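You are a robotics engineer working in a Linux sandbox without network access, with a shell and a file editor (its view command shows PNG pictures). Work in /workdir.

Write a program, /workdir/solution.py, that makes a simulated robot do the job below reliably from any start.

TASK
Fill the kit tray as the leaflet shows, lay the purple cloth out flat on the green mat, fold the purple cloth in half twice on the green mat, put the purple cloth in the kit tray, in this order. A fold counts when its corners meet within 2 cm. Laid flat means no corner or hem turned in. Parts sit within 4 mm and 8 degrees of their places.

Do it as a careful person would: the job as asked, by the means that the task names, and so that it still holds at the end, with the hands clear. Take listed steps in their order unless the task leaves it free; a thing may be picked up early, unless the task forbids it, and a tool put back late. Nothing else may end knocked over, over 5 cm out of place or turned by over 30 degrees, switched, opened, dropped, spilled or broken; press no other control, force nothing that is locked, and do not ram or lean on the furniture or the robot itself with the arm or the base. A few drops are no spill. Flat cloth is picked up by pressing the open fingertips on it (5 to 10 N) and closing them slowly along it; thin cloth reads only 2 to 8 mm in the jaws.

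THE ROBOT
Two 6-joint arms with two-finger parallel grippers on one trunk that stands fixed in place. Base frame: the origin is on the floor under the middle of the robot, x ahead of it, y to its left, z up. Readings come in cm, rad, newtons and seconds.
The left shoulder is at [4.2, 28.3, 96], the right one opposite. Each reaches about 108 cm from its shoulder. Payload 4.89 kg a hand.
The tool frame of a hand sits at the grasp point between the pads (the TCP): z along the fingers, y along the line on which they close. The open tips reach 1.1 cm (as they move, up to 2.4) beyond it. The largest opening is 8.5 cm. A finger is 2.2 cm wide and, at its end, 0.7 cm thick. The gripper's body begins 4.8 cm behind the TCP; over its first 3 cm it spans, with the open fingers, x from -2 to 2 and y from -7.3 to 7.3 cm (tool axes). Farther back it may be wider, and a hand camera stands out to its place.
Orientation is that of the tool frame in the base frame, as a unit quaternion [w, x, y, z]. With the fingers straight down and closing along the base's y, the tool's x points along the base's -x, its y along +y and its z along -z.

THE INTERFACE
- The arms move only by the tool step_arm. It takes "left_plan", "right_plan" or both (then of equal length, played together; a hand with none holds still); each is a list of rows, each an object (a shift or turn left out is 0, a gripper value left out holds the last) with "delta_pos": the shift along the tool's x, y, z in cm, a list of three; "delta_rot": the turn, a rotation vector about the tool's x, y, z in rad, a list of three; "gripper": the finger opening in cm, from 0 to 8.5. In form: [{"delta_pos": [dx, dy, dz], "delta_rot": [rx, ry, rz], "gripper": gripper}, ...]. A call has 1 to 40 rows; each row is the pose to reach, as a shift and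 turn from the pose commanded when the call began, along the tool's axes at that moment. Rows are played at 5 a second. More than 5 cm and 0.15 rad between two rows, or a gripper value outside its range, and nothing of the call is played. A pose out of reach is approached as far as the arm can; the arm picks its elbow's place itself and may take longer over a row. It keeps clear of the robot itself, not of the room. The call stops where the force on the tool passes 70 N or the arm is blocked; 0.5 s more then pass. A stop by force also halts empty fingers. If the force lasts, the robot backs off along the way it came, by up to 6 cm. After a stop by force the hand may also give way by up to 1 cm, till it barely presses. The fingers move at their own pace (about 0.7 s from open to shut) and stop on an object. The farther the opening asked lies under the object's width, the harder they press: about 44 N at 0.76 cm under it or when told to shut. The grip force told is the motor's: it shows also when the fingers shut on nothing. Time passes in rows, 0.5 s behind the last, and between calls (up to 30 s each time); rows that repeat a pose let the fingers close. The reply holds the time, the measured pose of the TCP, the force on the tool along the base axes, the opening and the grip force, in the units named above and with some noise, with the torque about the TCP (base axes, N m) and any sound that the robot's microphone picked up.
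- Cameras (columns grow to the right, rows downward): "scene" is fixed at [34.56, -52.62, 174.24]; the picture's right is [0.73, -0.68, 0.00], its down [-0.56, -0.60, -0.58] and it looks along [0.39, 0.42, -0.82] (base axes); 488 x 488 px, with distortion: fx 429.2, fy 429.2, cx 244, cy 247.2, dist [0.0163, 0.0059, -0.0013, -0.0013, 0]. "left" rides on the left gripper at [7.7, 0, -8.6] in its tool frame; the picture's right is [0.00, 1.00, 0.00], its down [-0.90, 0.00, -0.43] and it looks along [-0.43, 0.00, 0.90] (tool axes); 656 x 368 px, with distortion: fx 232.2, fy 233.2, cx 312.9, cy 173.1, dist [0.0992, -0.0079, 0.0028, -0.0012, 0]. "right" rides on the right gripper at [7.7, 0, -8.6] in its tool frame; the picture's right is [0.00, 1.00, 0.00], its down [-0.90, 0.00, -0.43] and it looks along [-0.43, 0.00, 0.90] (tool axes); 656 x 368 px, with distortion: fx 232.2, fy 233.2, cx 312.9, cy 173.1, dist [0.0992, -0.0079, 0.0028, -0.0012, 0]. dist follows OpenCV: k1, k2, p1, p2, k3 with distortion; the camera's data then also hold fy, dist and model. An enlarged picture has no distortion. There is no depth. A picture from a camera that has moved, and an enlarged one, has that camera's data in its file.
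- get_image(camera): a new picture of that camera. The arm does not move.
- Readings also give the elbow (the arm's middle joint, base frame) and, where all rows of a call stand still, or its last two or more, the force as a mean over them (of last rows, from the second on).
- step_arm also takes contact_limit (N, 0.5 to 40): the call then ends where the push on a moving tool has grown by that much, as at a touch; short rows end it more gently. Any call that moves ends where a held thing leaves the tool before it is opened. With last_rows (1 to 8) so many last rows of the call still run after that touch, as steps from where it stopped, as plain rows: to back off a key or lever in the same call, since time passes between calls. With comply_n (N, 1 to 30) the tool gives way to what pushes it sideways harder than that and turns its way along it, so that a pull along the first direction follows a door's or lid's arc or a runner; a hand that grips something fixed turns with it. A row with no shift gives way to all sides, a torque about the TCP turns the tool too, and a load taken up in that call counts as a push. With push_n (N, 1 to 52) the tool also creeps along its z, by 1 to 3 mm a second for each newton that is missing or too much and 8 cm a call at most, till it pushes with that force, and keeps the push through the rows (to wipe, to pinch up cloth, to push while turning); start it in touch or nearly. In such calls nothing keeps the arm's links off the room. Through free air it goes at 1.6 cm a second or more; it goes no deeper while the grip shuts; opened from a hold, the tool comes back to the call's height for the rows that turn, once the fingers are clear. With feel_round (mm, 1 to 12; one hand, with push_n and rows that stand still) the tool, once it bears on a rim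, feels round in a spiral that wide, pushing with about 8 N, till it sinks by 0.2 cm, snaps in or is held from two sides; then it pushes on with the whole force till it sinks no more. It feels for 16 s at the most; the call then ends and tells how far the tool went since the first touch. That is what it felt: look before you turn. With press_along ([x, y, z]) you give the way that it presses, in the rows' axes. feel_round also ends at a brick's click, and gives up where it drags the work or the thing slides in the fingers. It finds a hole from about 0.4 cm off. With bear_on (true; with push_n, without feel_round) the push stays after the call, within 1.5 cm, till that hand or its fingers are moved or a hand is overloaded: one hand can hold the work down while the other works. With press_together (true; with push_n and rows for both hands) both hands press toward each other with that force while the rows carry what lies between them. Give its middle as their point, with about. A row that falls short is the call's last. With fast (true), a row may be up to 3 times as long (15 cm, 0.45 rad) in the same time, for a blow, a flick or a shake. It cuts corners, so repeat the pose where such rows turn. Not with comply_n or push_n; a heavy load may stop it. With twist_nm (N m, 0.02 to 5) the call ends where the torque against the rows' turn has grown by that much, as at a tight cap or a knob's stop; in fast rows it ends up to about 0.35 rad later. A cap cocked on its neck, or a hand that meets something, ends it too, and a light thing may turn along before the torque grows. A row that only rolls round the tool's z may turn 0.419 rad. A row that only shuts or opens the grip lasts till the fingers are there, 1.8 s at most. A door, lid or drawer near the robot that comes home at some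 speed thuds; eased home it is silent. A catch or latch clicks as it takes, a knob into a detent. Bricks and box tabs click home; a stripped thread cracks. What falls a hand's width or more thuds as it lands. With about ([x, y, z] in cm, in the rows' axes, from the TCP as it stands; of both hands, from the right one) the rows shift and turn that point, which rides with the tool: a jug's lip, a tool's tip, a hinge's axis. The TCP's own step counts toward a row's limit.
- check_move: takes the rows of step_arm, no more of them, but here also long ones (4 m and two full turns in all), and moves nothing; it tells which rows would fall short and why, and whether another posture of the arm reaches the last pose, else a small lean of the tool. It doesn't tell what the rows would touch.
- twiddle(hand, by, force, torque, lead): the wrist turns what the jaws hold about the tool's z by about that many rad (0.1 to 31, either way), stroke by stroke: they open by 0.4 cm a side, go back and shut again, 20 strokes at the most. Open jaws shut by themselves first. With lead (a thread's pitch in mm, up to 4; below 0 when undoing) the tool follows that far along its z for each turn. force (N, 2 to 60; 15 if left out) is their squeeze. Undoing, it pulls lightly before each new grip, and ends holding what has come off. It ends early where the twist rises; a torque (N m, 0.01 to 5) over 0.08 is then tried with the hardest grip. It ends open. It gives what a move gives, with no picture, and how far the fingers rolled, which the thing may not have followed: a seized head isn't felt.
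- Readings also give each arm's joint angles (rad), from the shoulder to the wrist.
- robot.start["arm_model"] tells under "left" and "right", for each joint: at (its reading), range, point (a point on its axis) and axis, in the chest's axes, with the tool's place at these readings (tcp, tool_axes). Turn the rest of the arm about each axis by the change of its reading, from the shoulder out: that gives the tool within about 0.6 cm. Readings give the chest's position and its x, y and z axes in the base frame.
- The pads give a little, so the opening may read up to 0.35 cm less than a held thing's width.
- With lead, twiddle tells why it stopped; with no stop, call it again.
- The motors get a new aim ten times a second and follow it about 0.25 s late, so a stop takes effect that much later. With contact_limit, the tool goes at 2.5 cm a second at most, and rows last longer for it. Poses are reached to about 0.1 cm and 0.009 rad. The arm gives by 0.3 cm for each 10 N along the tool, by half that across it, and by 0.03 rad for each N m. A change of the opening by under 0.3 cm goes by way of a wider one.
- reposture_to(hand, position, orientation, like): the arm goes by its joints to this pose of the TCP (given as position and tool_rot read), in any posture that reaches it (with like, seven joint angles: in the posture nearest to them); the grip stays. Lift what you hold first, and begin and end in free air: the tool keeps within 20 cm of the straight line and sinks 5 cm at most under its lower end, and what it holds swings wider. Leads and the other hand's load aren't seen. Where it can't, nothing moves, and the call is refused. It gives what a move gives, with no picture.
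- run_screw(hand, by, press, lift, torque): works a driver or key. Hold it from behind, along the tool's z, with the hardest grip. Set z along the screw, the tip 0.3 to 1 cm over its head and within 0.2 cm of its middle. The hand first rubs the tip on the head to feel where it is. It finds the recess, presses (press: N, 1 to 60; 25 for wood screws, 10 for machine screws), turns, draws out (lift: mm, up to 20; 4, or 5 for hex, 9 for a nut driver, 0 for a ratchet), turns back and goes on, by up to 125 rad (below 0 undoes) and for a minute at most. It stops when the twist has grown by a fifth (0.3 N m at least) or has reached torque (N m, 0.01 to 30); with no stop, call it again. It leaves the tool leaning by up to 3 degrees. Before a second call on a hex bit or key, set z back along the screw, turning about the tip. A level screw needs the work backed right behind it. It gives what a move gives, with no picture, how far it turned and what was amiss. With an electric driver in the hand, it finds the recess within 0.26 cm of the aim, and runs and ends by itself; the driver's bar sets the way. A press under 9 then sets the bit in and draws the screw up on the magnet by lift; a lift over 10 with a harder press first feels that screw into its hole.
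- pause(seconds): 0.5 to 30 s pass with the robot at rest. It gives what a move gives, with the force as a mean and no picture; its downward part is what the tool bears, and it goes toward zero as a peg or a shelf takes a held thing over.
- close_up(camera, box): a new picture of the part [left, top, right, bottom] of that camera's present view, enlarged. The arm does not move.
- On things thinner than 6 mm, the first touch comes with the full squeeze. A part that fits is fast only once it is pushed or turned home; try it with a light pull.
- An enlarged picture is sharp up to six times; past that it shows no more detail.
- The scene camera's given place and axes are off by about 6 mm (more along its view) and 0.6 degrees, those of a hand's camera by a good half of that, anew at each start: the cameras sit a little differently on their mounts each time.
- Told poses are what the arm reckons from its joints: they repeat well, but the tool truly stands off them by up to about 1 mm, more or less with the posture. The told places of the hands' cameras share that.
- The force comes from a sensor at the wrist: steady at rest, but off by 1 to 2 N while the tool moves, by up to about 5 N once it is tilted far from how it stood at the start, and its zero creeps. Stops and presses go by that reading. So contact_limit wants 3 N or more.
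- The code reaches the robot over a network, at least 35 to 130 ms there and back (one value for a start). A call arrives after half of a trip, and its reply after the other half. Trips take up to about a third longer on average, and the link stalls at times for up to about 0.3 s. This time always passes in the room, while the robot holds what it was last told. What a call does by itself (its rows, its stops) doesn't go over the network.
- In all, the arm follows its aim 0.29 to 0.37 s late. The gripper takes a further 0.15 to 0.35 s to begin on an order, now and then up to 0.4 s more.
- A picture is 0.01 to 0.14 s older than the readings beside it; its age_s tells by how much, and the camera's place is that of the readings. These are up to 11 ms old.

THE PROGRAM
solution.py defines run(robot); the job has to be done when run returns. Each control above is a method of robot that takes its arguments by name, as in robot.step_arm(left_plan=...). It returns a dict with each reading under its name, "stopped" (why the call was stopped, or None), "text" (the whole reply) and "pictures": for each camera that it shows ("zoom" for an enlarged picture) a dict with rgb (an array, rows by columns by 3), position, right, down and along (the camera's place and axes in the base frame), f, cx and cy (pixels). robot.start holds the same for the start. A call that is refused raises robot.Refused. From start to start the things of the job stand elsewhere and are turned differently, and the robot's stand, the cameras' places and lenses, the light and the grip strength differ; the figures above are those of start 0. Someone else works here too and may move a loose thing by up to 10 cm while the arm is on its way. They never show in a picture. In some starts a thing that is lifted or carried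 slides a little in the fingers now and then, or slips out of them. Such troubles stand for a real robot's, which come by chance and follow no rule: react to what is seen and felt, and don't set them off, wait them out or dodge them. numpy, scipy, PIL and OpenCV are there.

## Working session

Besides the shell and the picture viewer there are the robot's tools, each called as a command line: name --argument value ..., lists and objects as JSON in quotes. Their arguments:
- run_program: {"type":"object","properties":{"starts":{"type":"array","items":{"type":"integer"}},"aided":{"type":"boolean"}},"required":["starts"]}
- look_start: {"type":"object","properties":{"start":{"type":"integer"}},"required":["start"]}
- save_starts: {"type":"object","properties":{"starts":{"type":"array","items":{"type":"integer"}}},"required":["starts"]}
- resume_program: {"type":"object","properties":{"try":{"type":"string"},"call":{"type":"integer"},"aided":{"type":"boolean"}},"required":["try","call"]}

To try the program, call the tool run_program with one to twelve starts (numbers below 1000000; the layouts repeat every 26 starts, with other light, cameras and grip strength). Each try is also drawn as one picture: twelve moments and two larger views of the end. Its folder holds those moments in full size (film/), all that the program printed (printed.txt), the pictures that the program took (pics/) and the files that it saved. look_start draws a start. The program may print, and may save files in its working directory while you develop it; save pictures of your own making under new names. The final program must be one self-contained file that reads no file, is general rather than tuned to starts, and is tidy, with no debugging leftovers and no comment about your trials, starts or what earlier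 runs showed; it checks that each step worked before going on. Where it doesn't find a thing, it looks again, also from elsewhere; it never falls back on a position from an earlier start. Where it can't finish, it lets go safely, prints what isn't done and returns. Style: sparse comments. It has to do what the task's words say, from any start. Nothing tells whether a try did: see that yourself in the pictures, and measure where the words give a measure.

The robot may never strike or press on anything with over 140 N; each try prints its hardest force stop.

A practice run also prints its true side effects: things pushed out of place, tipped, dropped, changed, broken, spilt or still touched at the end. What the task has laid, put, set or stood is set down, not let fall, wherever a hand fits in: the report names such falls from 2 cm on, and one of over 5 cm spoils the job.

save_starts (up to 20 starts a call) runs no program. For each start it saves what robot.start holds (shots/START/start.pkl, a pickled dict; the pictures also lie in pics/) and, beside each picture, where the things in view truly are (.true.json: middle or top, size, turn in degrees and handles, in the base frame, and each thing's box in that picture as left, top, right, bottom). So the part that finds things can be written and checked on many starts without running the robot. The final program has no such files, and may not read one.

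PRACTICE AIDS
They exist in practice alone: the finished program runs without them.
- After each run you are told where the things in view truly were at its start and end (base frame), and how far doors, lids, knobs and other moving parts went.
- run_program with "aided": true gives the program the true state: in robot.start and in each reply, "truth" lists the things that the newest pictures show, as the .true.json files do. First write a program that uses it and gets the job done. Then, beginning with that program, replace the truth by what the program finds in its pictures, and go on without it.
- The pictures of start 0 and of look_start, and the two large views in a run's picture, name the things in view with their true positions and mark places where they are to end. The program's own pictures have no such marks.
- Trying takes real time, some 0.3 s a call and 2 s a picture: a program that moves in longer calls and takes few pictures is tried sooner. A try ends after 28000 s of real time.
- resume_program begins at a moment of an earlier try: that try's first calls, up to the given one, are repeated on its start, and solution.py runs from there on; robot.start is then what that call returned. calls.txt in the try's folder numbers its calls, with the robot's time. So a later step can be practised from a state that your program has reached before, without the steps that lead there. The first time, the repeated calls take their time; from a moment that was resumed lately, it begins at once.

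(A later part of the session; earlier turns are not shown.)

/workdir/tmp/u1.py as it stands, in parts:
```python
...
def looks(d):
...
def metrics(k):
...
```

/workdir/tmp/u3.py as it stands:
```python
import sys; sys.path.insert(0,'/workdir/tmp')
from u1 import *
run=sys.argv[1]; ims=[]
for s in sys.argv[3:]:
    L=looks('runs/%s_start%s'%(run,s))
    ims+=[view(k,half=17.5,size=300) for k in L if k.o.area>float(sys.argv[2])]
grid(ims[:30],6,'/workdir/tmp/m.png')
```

View /workdir/runs/068_start119/film.png

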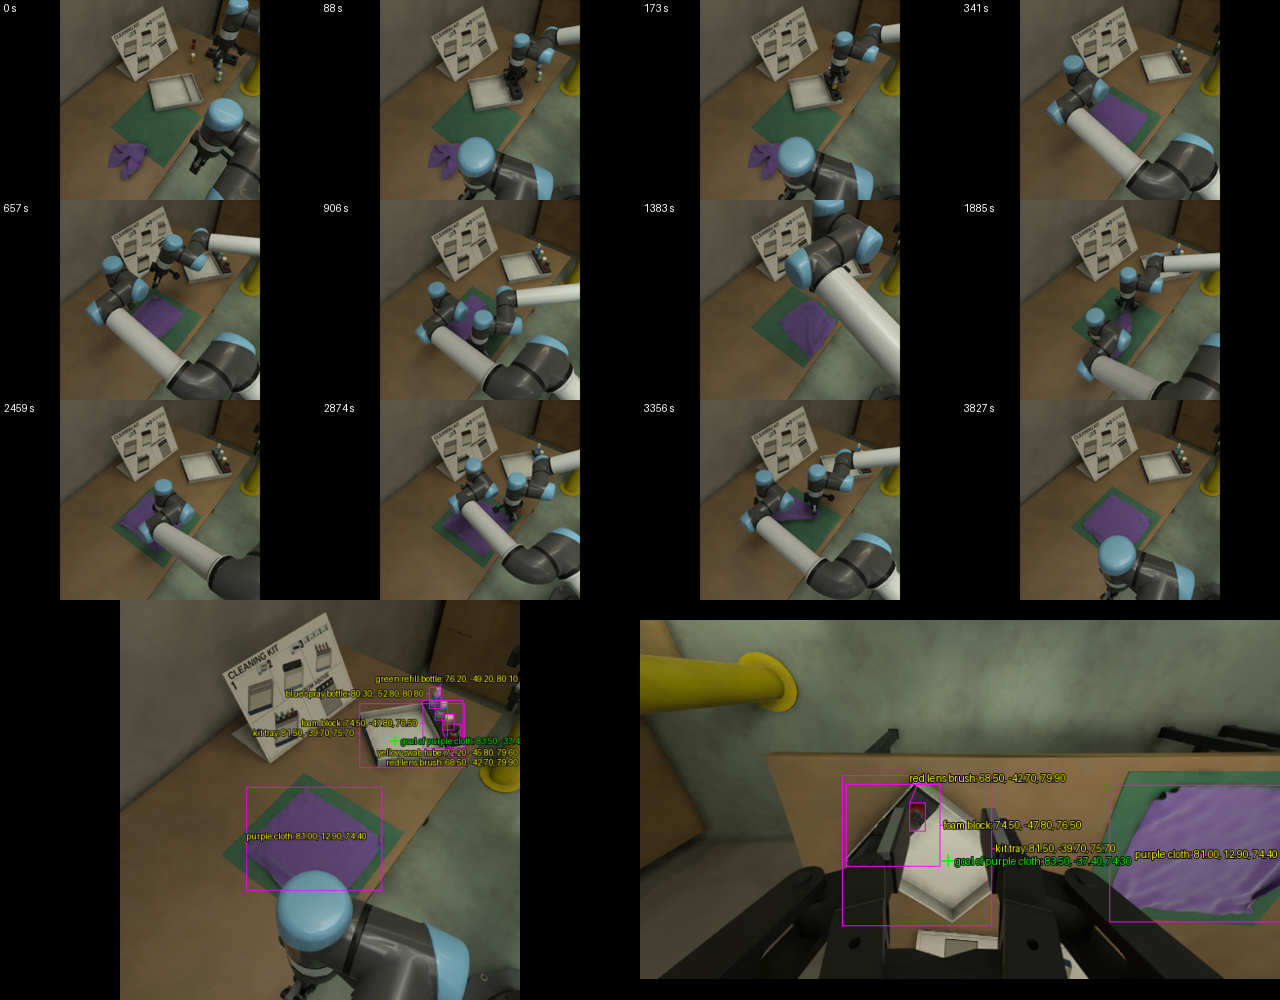

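View /workdir/runs/068_start122/film.png

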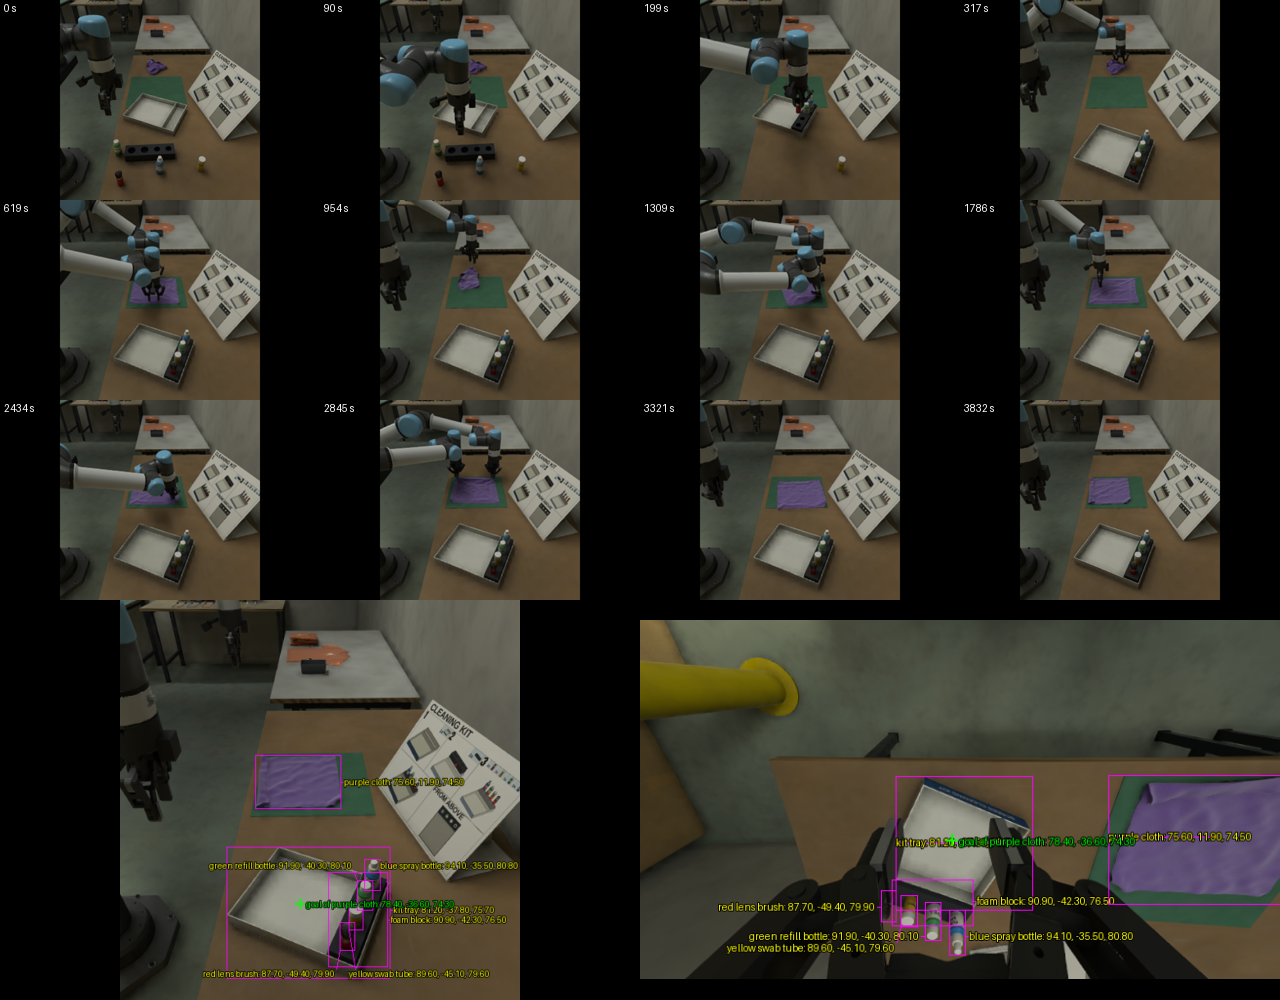

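View /workdir/tmp/m.png

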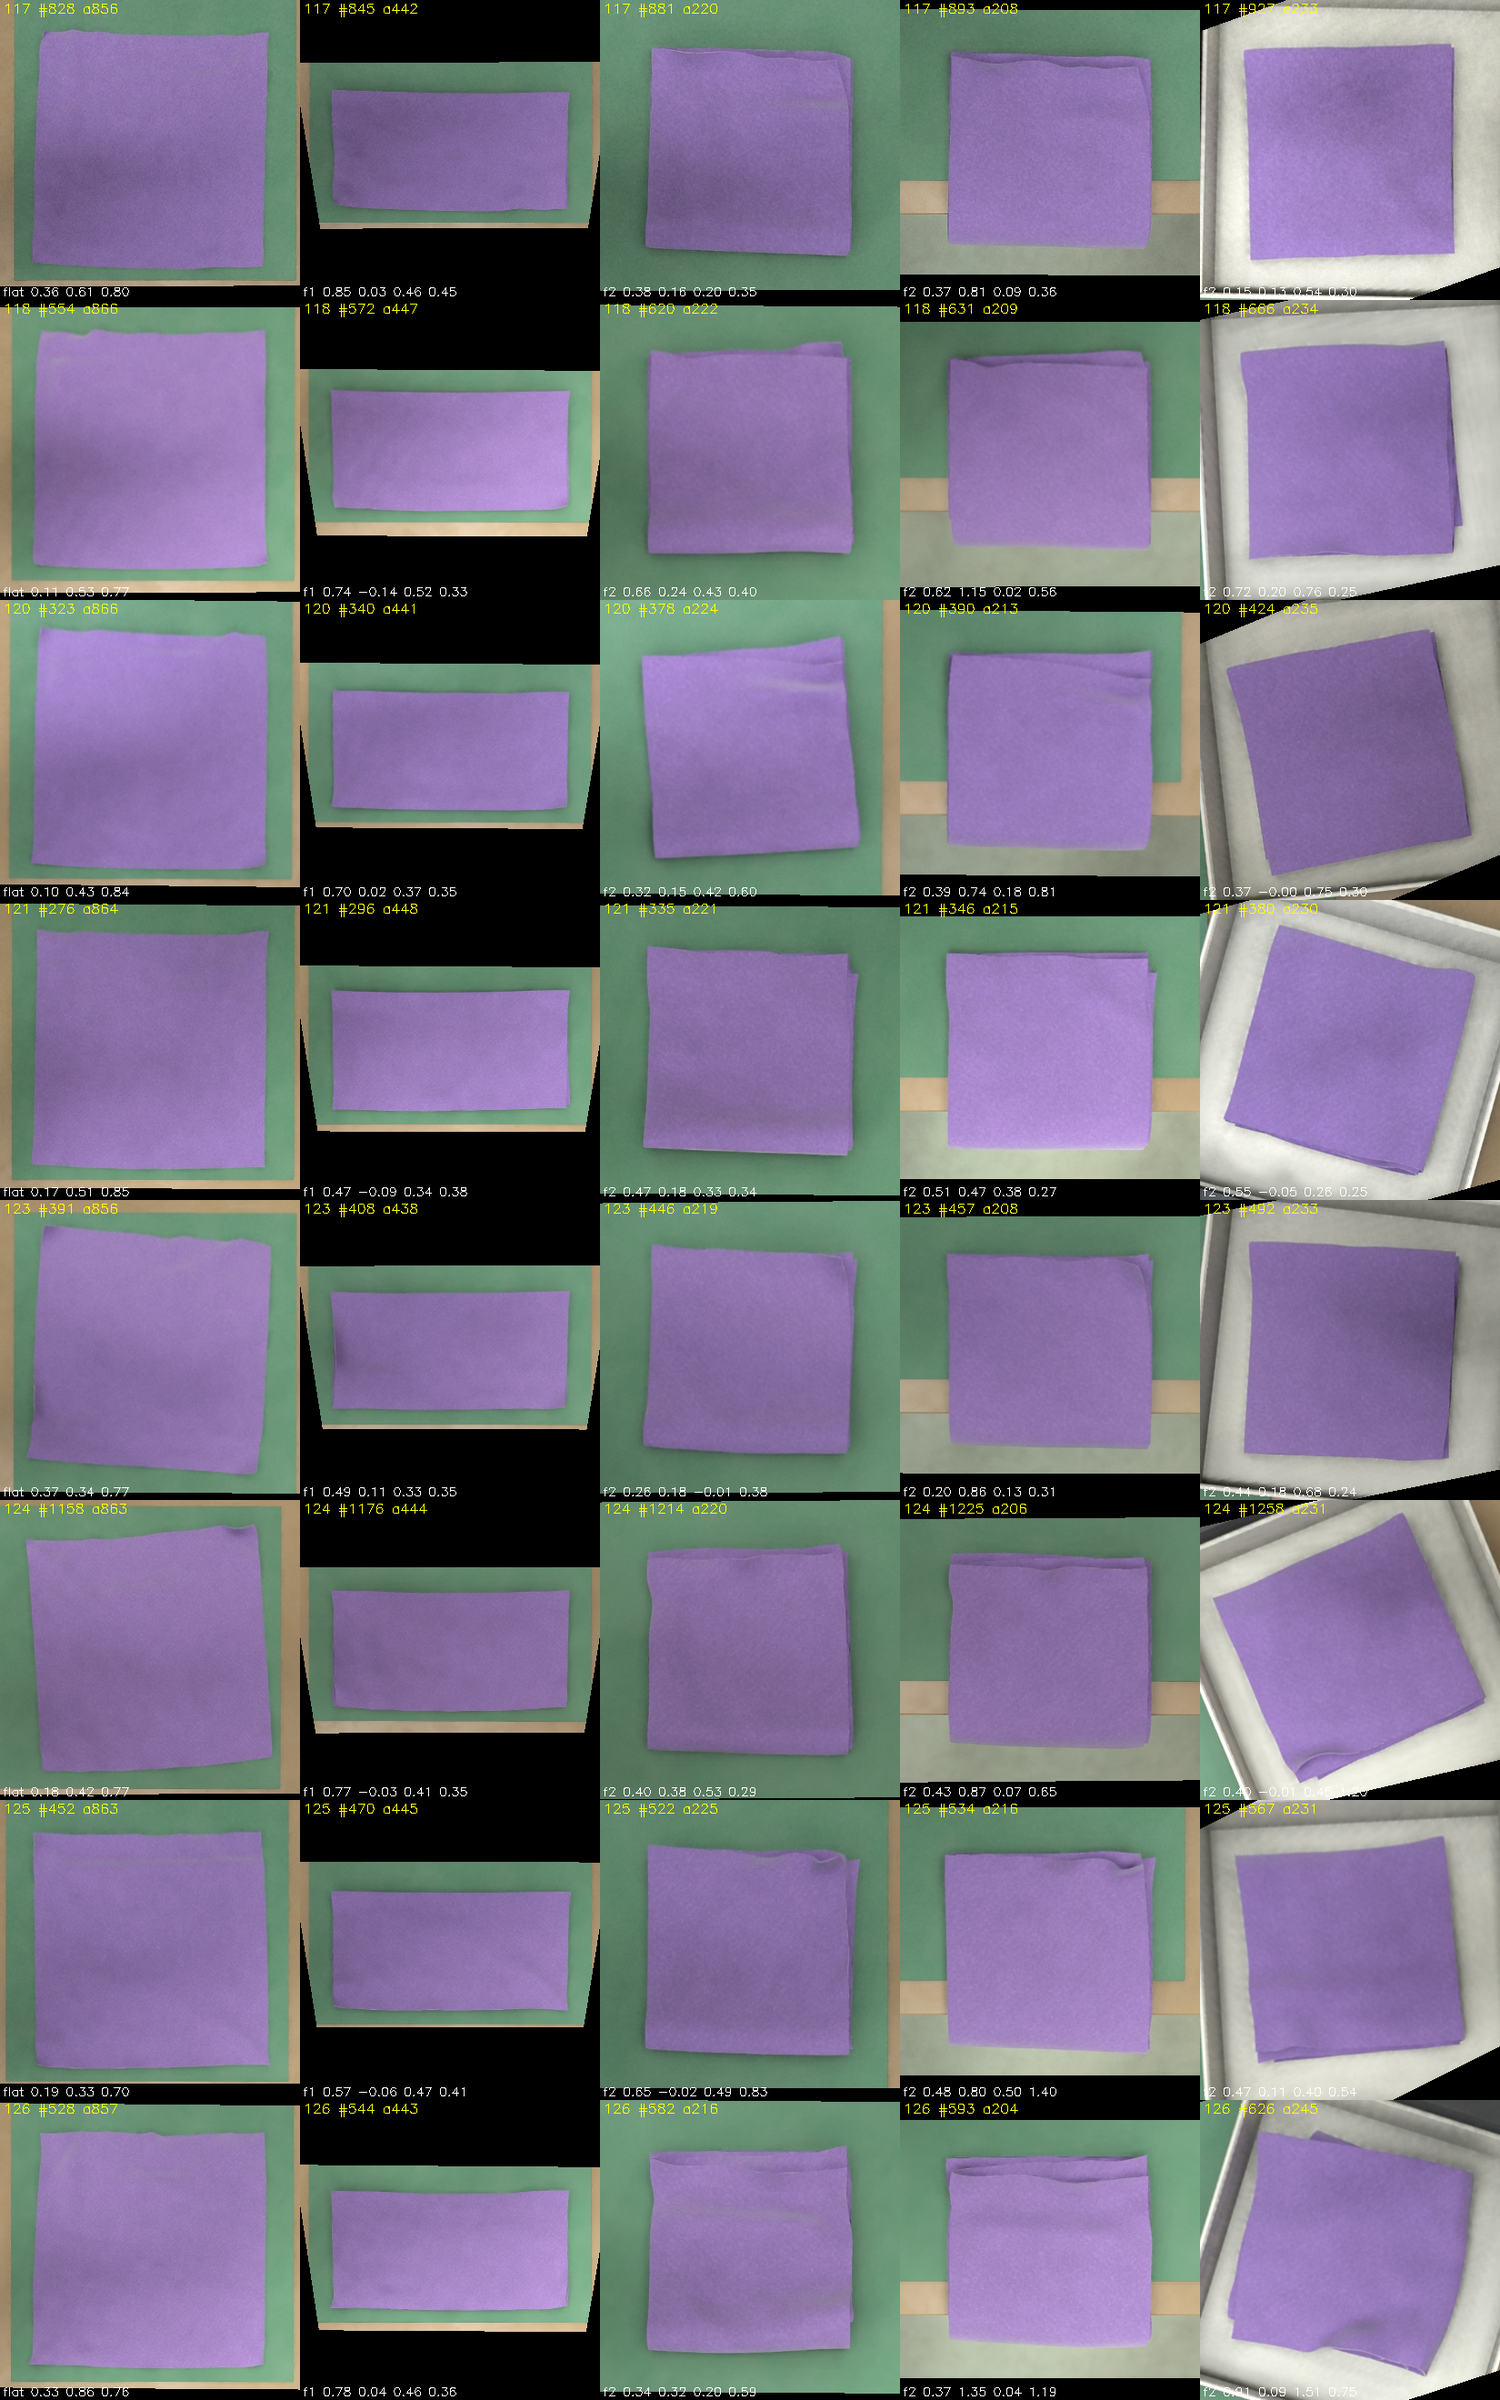

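```bash
cd /workdir && timeout 100 python3 tmp/u3.py 068 848 119 122 | tail -3 | cut -c1-300; python3 - <<'E'
import itertools, numpy as np
C={116:[[82.2,-28.9,74.9],[82.5,-28.0,74.7],[82.3,-27.7,74.9],[82.9,-27.6,74.9]],
117:[[79.4,-22.8,76.0],[79.6,-22.7,75.6],[79.8,-22.8,75.4],[80.3,-22.3,74.7]],
118:[[70.8,-29.7,75.8],[72.7,-30.5,74.8],[70.9,-29.8,74.6],[70.8,-29.7,74.8]],
120:[[70.9,-16.2,74.6],[70.7,-16.6,74.7],[71.0,-16.3,74.9],[71.8,-16.1,74.6]],
121:[[83.9,-12.9,74.8],[83.8,-13.2,75.0],[83.9,-13.0,75.5],[83.6,-13.6,74.7]],
123:[[76.5,-29.4,74.7],[76.4,-29.6,74.9],[76.2,-29.1,75.5],[77.4,-29.3,74.6]],
124:[[77.5,-20.6,74.6],[77.8,-19.5,75.1],[77.3,-19.3,75.3],[78.0,-19.1,76.4]],
125:[[77.2,2.1,74.8],[77.8,3.1,75.4],[77.0,3.0,75.5],[77.8,3.0,76.1]],
126:[[79.7,-4.6,74.8],[78.3,-7.2,74.7],[77.3,-5.0,75.4],[78.9,-4.6,74.8]]}
for s,c in C.items():
    c=np.array(c); P=list(itertools.combinations(c,2))
    print(s,'plan %.2f'%max(np.linalg.norm((a-b)[:2]) for a,b in P),'3d %.2f'%max(np.linalg.norm(a-b) for a,b in P))
E
grep -n -B6 -A3 pause runs/068_start121/calls.txt
```

```text
116 plan 1.48 3d 1.48
117 plan 1.03 3d 1.66
118 plan 2.06 3d 2.29
120 plan 1.21 3d 1.21
121 plan 0.76 3d 1.04
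123 plan 1.22 3d 1.51
124 plan 1.58 3d 2.40
125 plan 1.17 3d 1.69
126 plan 2.95 3d 2.95
153-153 253.4 s close_up
154-154 254.4 s step_arm
155-155 258.4 s step_arm
156-156 258.5 s close_up
157-157 260.1 s step_arm
158-158 262.2 s step_arm
159:159 264.8 s pause
160-160 267.3 s step_arm
161-161 267.4 s get_image
162-162 269.9 s step_arm
```

View /workdir/tmp/m.png

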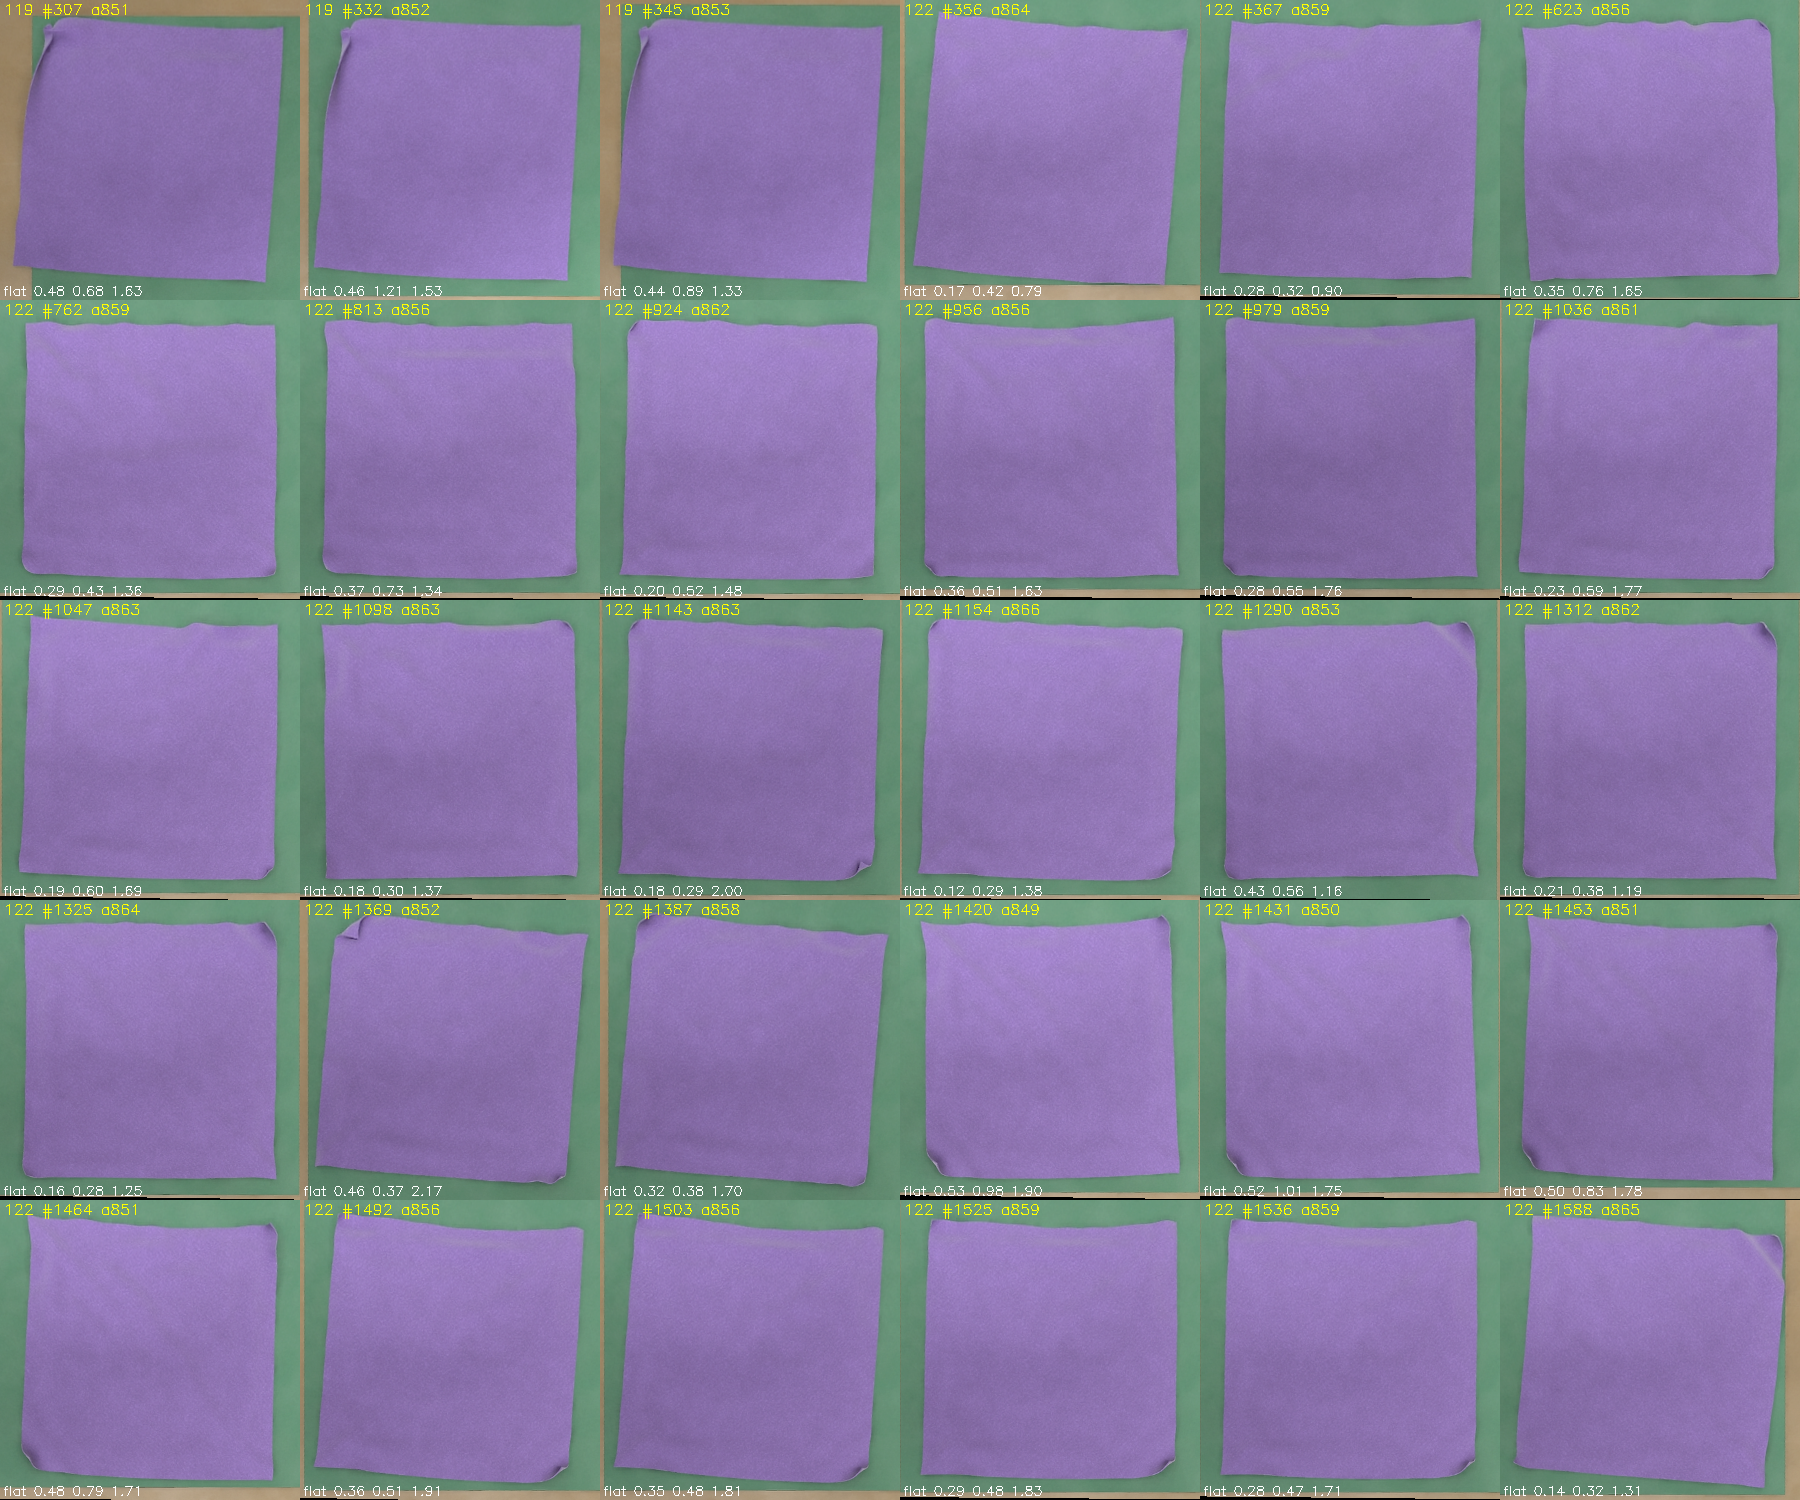

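View /workdir/runs/068_start121/film.png

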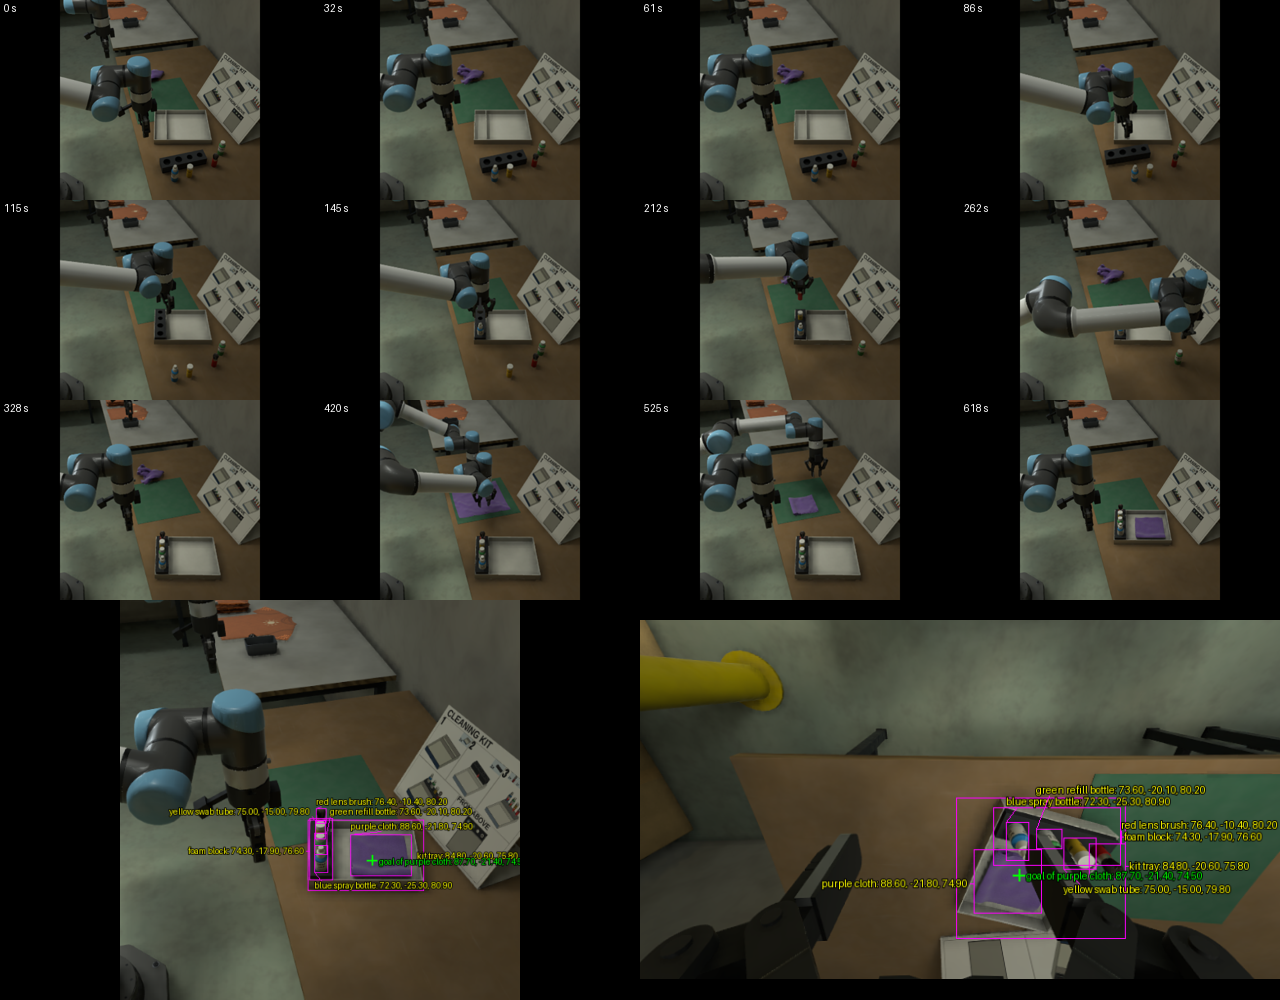

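```bash
cd /workdir && grep -n "def is_folded" -A16 solution.py; sed -n '/^class Kit/,/def grips/p' solution.py | head -120; cat tmp/u1.py; grep -n "^class Reach" -A22 solution.py; grep -n "^class Body" -A16 solution.py; grep -n "^def survey" -A30 solution.py; grep -n "^def resting" -A12 solution.py;  grep -n "^def overlap" -A6 solution.py; ls shots | tr '\n' ' '
```

```text
1836:    def is_folded(self, outline, times, leeway, floor=0.0):
1837-        """Whether the whole cloth lies there after so many folds with its corners together."""
1838-        level = self.level + floor + 0.25 * times
1839-        outline = cloth_outline(outline.camera, level)
1840-        excess = np.sort(outline.sides()) - SIDE / np.array([2, 2, times, times])
1841-        spare = 0.6 if times == 2 and not floor else 0.85
1842-        return max(outline.quad()[1] / (0.38 + 0.26 * times), -excess.min() / 1.1, excess.max() / spare, darkest_line(outline, level) / (0.09 + 0.06 * times)) < leeway
1843-
1844-    def fold_once(self, outline):
1845-        """Lift the cloth by its middle line and lay it down double; the table's edge sweeps its hems back, so that none rolls under."""
1846-        body, ends = self.body, [side_middle(outline, OUTWARD[hand] * np.pi / 2) for hand in HANDS]
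1847-        line, grips = angle_of(ends[0] - ends[1]), {}
1848-        for hand, end in zip(HANDS, ends):
1849-            point, yaw = end + (FOLD_BIAS * heading(line + np.pi / 2) - OUTWARD[hand] * 2.2 * heading(line))[:2], line - np.pi * (hand == "left")
1850-            poses = [rot for _, rot in self.pinch_poses(hand, point, yaw, (0,)) if abs(wrap(pose_angles(rot)[0] - yaw)) < 0.1]
1851-            if not poses:
1852-                self.recentre(outline)
class Kit:
    """The right hand's work on the tray, the foam block and the parts."""

    def __init__(self, body, mat, edge):
        self.body, self.reach, self.mat, self.level, self.edge = body, body.reach["right"], mat, mat.foot[2], edge
        self.area = [edge, mat.foot[1] - 85], [edge + 55, mat.foot[1] + 25]
        self.places, self.packed, self.fallen, self.waiting, self.home, self.in_hand = {}, [], set(), set(), None, None

    def pose(self):
        return self.body.p("right"), self.body.r("right")

    def go(self, position=None, rot=None, grip=None, **options):
        return self.body.go("right", position, rot, grip, **options)

    def open(self, width):
        self.body.step(right_plan=[{"gripper": float(width)}])

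    def reaches(self, position, rot):
        return abs(pose_angles(rot)[0]) < 2.7 and all(self.reach.allows(position + z * UP, rot) for z in (0, 8))

    def room(self, spheres, besides=()):
        """The least distance from spheres to the things whose places are known."""
        return min([(distances(name, place, spheres[:, :3]) - spheres[:, 3]).min() for name, place in self.places.items() if name not in besides] + [np.inf])

    def hand_room(self, position, rot, width, besides):
        spheres = placed(hand_shape(width), position, rot)
        return min(self.room(spheres, besides), (spheres[12:, 2] - spheres[12:, 3]).min() - self.level)

    def rise(self):
        position = self.pose()[0]
        if position[2] < self.level + 17:
            self.go(at(position, self.level + 18))

    def hover(self, point, height):
        yaw = self.reach.bearing(point)
        position = at(point[:2] - 3 * heading(yaw)[:2], self.level + height)
        while self.reach.leaning(position, yaw, most=0.5) is None:
            position = position - 2 * heading(yaw)
        self.rise()
        self.go(position, self.reach.leaning(position, yaw), 8.5, speed=24)

    def loose(self):
        return [name for name in ("block", *PARTS) if name not in self.packed]

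    def note(self, name, place):
        """Note a thing's place; what is packed goes along with the tray."""
        if name == "tray" and self.packed:
            place = resting(Place(place.foot, self.places[name].yaw + wrap(place.yaw - self.places[name].yaw, np.pi)), self.mat)
            for packed in self.packed:
                self.places[packed] = Place(*moved_with(self.places[packed].foot, self.places[packed].axes, self.places["tray"], place))
        self.places[name] = place

    def scan(self, names):
        """Take a picture; gives it, and the rough places that it shows for the things."""
        camera, seen = self.body.picture("right"), {}
        for name in names:
            places = spot(camera, name, self.level, *self.area, self.places.get("tray"), name in self.fallen)
            if places:
                seen[name] = places
                if name not in self.places or (name != "tray" and np.linalg.norm(places[0].foot - self.places[name].foot) > 2):
                    self.places[name] = places[0]
        return camera, seen

    def search(self, names, first=0):
        """Look over the table from one lookout after another until the things have been seen."""
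        seen = {}
        for x, y in np.roll([(8, -36), (25, -54), (9, -62), (23, -20)], -first, 0):
            self.hover(np.array([self.edge + x, self.mat.foot[1] + y]), 44)
            seen.update(self.scan(names)[1])
            if len(seen) == len(names):
                break
        return seen

    def locate(self, name, others=()):
        """A thing's exact place, from a picture above it; if it is no longer there it is searched for."""
        rough = self.places.get(name)
        for attempt in range(6):
            rough = rough or self.search([name], attempt).get(name, [None])[0]
            if rough is not None:
                self.hover(rough(SIZES[name][2] / 2 * UP), HOVER.get(name, 20.0))
                camera, seen = self.scan(dict.fromkeys([name, *others]))
                if name in seen and all(np.linalg.norm(place.foot - rough.foot) > 6 for place in seen[name]):
                    rough = seen[name][0]
                    continue
                place = max((measure(camera, name, place, self.mat) for place in seen.get(name, [rough]) + self.cocked(name, rough)), key=lambda place: place.support)
                if place.support > (0.55 if place.upright else 0.47):
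                    self.note(name, place)
                    return self.places[name]
            rough = None
            self.fallen.add(name)
        raise Stuck(f"the {TITLES[name]} was not found")

    def cocked(self, name, rough):
        """The places that the block may have in its slot, with one end up on the wall."""
        if name != "block" or np.linalg.norm(rough.foot - self.target(name).foot) > 4:
            return []
        slot = self.target(name)
        return [slot.changed(1.5 * UP, tilt * slot.axes[:, 1]) for tilt in (0.148, -0.148)]

    def target(self, name):
        """Where the leaflet has a thing, by the places of the tray and of the block in it."""
        if name == "block":
            return Place(self.places["tray"]([0, SLOT, FLOOR]), self.places["tray"].axes)
        return Place(self.places["block"]([PARTS[name].hole, 0, BLOCK_SIZE[2] - HOLE_DEPTH]), self.places["block"].axes)

    def grip_poses(self, name, place):
        """(cost, lean, position, orientation) of the ways to take a thing that the arm reaches."""
        bearing = self.reach.bearing(place.foot)
        if not place.upright:
            for half in (0, np.pi):
                for lean in np.arange(-0.9, 0.5, 0.15):
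                    rot = down_pose(wrap(angle_of(place.axes[:, 2]) + half), lean)
                    position = at(place([0, 0, 3.2]), place.foot[2] - PARTS[name].radius + 0.4) - tip_offset(rot)
                    if self.reaches(position, rot):
                        yield 0.5 * abs(lean), lean, position, rot
            return
        if name == "block":
            ways = [(place([offset, 0, BLOCK_GRIP]), wrap(place.yaw + half), 0.15 * abs(offset)) for offset in np.arange(-8, 8.1, 2) for half in (0, np.pi)]
        else:
            ways = [(place([0, 0, PART_GRIP]), bearing + off, 0.0) for off in np.arange(-2.1, 2.11, 0.15)]
import sys,glob,os,json,pickle,importlib.util,re
import numpy as np,cv2
from PIL import Image
from types import SimpleNamespace as NS
spec=importlib.util.spec_from_file_location('S','/workdir/solution.py'); S=importlib.util.module_from_spec(spec); sys.modules['S']=S; spec.loader.exec_module(S)
def pic(f):
    d=json.load(open(f[:-4]+'.json')); d['rgb']=np.array(Image.open(f).convert('RGB')); return d
def num(f): return int(os.path.basename(f).split('_')[0])
def calib(d):
    if os.path.exists(d+'/cal.pkl'): return pickle.load(open(d+'/cal.pkl','rb'))
    fs=sorted([f for f in glob.glob(d+'/pics/*.png') if num(f)>0 and ('left' in f or 'right' in f)],key=num)[:14]
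    gains={};views=[]
    for f in fs:
        h='left' if 'left' in f else 'right'
        if h not in gains: gains[h]=S.white_balance(S.Camera(pic(f)).rgb)
        views.append((h,S.Camera(pic(f),gains[h])))
    mat=S.guess_mat(views[0][1]) or S.guess_mat(views[1][1])
    mat,fixes=S.calibrate(views,mat)
    pickle.dump((gains,fixes,mat.foot),open(d+'/cal.pkl','wb')); return gains,fixes,mat.foot
def looks(d):
    gains,fixes,foot=calib(d); level=foot[2]+0.2; out=[]
    for f in sorted(glob.glob(d+'/pics/*_zoom.png'),key=num):
        prev=[h for h in ('left','right') if os.path.exists(d+'/pics/%03d_%s.png'%(num(f)-1,h))]
        if not prev: continue
        c=S.Camera(pic(f),gains[prev[0]]).fixed(fixes[prev[0]]); o=S.cloth_outline(c,level+0.1)
        if o is None or o.area<100: continue
        out.append(NS(d=d,n=num(f),cam=c,o=o,level=level,hand=prev[0],f=f))
    return out
def ortho(cam,centre,half,step,z):
    n=int(2*half/step); u=np.arange(n)*step
    P=np.stack([np.repeat((centre[0]+half-u)[:,None],n,1),np.repeat((centre[1]+half-u)[None],n,0),np.full((n,n),z)],-1)
    return np.clip(np.nan_to_num(S.sample(cam.rgb,cam.project(P))),0,255).astype(np.uint8)
def metrics(k):
    o=k.o
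    if o.area>700: return 'flat',[(1-o.area/S.SIDE**2)/0.045,np.abs(o.sides()-S.SIDE).max()/1.15,o.flaws().max()/0.68]
    times=1 if o.area>330 else 2
    level=k.level+0.25*times+(S.FLOOR if k.hand=='right' else 0); o=S.cloth_outline(k.cam,level)
    ex=np.sort(o.sides())-S.SIDE/np.array([2,2,times,times])
    try: dl=S.darkest_line(o,level)
    except Exception: dl=9
    return 'f%d'%times,[o.quad()[1]/(0.38+0.26*times),-ex.min()/1.1,ex.max()/0.85,dl/(0.09+0.06*times)]
def view(k,half=None,size=300):
    half=half or (19 if k.o.area>330 or np.ptp(k.o.points,axis=0).max()>20 else 11)
    im=ortho(k.cam,k.o.centre,half,2*half/size,k.level+0.3); im=(255*(im/255.)**0.75).astype(np.uint8)
    im=cv2.resize(im,(size,size))
    kind,m=metrics(k)
    cv2.putText(im,f"{k.d.split('start')[1]} #{k.n} a{k.o.area:.0f}",(3,14),0,0.5,(255,255,0),1)
    cv2.putText(im,kind+' '+' '.join('%.2f'%v for v in m),(3,size-5),0,0.45,(255,255,255),1)
    return im
def grid(ims,cols,path):
    while len(ims)%cols: ims.append(np.zeros_like(ims[0]))
    Image.fromarray(np.vstack([np.hstack(ims[i:i+cols]) for i in range(0,len(ims),cols)])).save(path)
if __name__=='__main__':
    run=sys.argv[1]
    for s in sys.argv[2:]:
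        L=looks('runs/%s_start%s'%(run,s))
        print(s,len(L),' '.join('%s%d%s'%('' if k.hand=='left' else 'T',k.o.area,('(%.2f)'%max(metrics(k)[1])) if max(metrics(k)[1])<2 else '') for k in L))
126:class Reach:
127-    """Where an arm's links lie and what it reaches with its elbow up, from the arm's model."""
128-
129-    def __init__(self, model, chest):
130-        points = np.array(model["point"]) + chest
131-        across = np.array(model["axis"][1])
132-        flat = points - np.outer((points - points[0]) @ across, across)
133-        wrist = points[5] + np.dot(points[6] - points[5], model["axis"][5]) * np.array(model["axis"][5])
134-        self.base = points[0]
135-        self.offset = (wrist - self.base) @ across
136-        self.upper, self.fore = np.linalg.norm(flat[3] - flat[1]), np.linalg.norm(flat[4] - flat[3])
137-        self.link = np.linalg.norm(wrist - points[5])
138-        self.hand = np.linalg.norm(np.array(model["tcp"]) + chest - wrist)
139-
140-    def bearing(self, point):
141-        return np.arctan2(point[1] - self.base[1], point[0] - self.base[0])
142-
143-    def joints(self, position, rot):
144-        """The arm's azimuth and its three wrist joints, from the hand inward."""
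145-        wrist = position - self.hand * rot[:, 2]
146-        azimuth = self.bearing(wrist) - np.arcsin(self.offset / max(np.linalg.norm((wrist - self.base)[:2]), 20))
147-        across = heading(azimuth + np.pi / 2)
148-        middle = wrist - self.link * unit(np.cross(rot[:, 2], across))
194:class Body:
195-    def __init__(self, robot):
196-        self.robot = robot
197-        self.state = dict(robot.start)
198-        chest = np.array(self.state["chest position"])
199-        self.reach = {hand: Reach(robot.start["arm_model"][hand], chest) for hand in HANDS}
200-        self.gains, self.fixes, self.mounts = {hand: np.ones(3) for hand in HANDS}, {hand: np.zeros(6) for hand in HANDS}, {}
201-
202-    def p(self, hand):
203-        return np.array(self.state[hand + "_position"], float)
204-
205-    def r(self, hand):
206-        w, x, y, z = self.state[hand + "_tool_rot"]
207-        return Rotation.from_quat([x, y, z, w]).as_matrix()
208-
209-    def force(self, hand):
210-        return np.array(self.state[hand + "_contact_force"], float)
492:def survey(body):
493-    """Find the mat and the table's edge, and learn each hand camera's colour cast and its error on its mount."""
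494-    mat = None
495-    for x, y in ((66, 22), (72, 8), (66, 36)):
496-        body.move({hand: [((x, y - 50 * (hand == "right"), 120), down_pose(0, 0.1), 8.5)] for hand in HANDS}, speed=24)
497-        views = []
498-        for hand in HANDS:
499-            camera = body.picture(hand)
500-            gains = white_balance(camera.rgb)
501-            body.gains[hand], camera.image = body.gains[hand] * gains, (camera.image * gains).astype(np.float32)
502-            views.append((hand, camera))
503-        mat = guess_mat(views[0][1]) or guess_mat(views[1][1])
504-        if mat is not None:
505-            break
506-    if mat is None:
507-        raise Stuck("the green mat was not found")
508-    body.go("right", REST["right"], down_pose(), speed=24)
509-    for hand in HANDS:
510-        for x, y, z, yaw, lean in ((-12, 2, 36, 0, 0.1), (-8, 0, 24, 1.4, 0), (-8, 0, 24, -1.4, 0), (-4, 0, 20, 0, 0.55), (-16, 0, 18, -0.4, -0.3), (-6, 0, 26, -2.3, 0.2)):
511-            body.go(hand, mat.foot + [x, OUTWARD[hand] * y, z], down_pose(OUTWARD[hand] * yaw, lean), speed=24)
512-            views.append((hand, body.picture(hand)))
513-        body.go(hand, REST[hand], down_pose(), speed=24)
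514-    mat, body.fixes = calibrate(views, mat)
515-    if mat.count < 300 or mat.error > 1.0:
516-        raise Stuck("the mat's edges were not made out")
517-    return mat, table_edge(views[0][1].fixed(body.fixes["left"]), mat)
518-
519-
520-TRAY_SIZE, BLOCK_SIZE = np.array([21.6, 28.0, 3.4]), np.array([20.7, 5.4, 4.2])
521-SLOT, DIVIDER, COMPARTMENT, FLOOR, WALL, HOLE_DEPTH = 10.88, 7.86, -3.02, 0.3, 0.22, 2.5
522-PARTS = {
638:def resting(tray, mat):
639-    """The tray as it rests on the table, and on the mat's edge where it reaches over that."""
640-    tray = Place(at(tray.foot, mat.foot[2]), tray.yaw)
641-    half, over = tray(box_corners(TRAY_SIZE))[:, 1].max() - tray.foot[1], overlap(tray, mat)
642-    slope = MAT_SIZE[2] / max(2 * half - over, half) * (over > 0)
643-    return tray.changed(slope * half * UP, (slope, 0, 0))
644-
645-
646-def fit_tray(camera, place, mat, spans=(1.6, 0.7, 0.25)):
647-    return fit_place([camera], resting(place, mat), rim_lines, bright_line, spans=spans)
648-
649-
650-def fit_block(cameras, place, holes=PARTS, loose=(1, 1, 0, 0, 0, 0.1), spans=(0.4, 0.15), outer=True):
633:def overlap(tray, mat):
634-    """How far the tray reaches over the mat's right edge."""
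635-    return tray(box_corners(TRAY_SIZE))[:4, 1].max() - (mat.foot[1] - MAT_SIZE[1] / 2)
636-
637-
638-def resting(tray, mat):
639-    """The tray as it rests on the table, and on the mat's edge where it reaches over that."""
0 1 10 11 12 13 14 15 16 17 18 19 2 20 21 22 23 24 25 3 4 5 6 7 8 9 
```

save_starts --starts '[116]'

```text
shots/116: start.pkl, pics/000_scene.true.json, pics/000_right.true.json, pics/000_left.true.json
```

```bash
cd /workdir && cat > tmp/v1.py <<'E'
import sys; sys.path.insert(0,'/workdir/tmp')
from u1 import *
run,s=sys.argv[1:3]
print(run,s,[' '.join('%.2f'%v for v in metrics(k)[1]) for k in looks('runs/%s_start%s'%(run,s)) if k.hand=='right'])
E
(for s in 103 104 105 106 107 108 109 110 112 113 114; do echo 064 $s; done; for s in 116 117 118 120 121 122 123 124 125 126; do echo 068 $s; done) | timeout 120 xargs -P 8 -L1 python3 tmp/v1.py | sort
```

```text
064 103 ['0.37 0.00 0.55 0.29', '0.42 -0.07 0.59 0.28']
064 104 ['0.37 0.18 0.25 0.28', '0.38 0.16 0.23 0.30']
064 105 ['0.77 0.23 0.72 0.53', '0.77 0.17 0.93 0.48']
064 106 ['0.56 0.10 0.41 0.38', '0.61 -0.05 0.58 0.42']
064 107 ['0.26 0.01 0.68 0.23', '0.44 -0.03 0.75 0.23']
064 108 ['0.32 0.01 0.67 0.27', '0.43 -0.07 0.69 0.23']
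064 109 ['0.32 0.08 0.28 0.27', '0.43 -0.09 0.33 0.30']
064 110 ['0.24 0.00 0.48 0.40', '0.30 -0.08 0.60 0.34']
064 112 ['0.29 -0.01 0.38 0.33', '0.33 -0.14 0.43 0.29']
064 113 ['0.39 -0.04 0.47 0.27', '0.39 -0.16 0.54 0.28']
064 114 ['0.52 0.22 0.37 0.29', '0.52 0.23 0.34 0.28']
068 116 ['0.29 0.06 0.36 0.29']
068 117 ['0.17 0.13 0.44 0.32', '0.15 0.13 0.54 0.30']
068 118 ['0.64 0.32 0.58 0.28', '0.72 0.20 0.76 0.25']
068 120 ['0.22 0.04 0.62 0.28', '0.37 -0.00 0.75 0.30']
068 121 ['0.51 0.00 0.17 0.28', '0.55 -0.05 0.26 0.25']
068 122 ['1.75 1.87 11.57 1.87']
068 123 ['0.39 0.20 0.60 0.22', '0.44 0.18 0.68 0.24']
068 124 ['0.40 -0.01 0.45 1.20']
068 125 ['0.44 0.13 0.31 0.46', '0.47 0.11 0.40 0.54']
068 126 ['0.97 0.03 1.49 0.76', '0.91 0.09 1.51 0.75']
```

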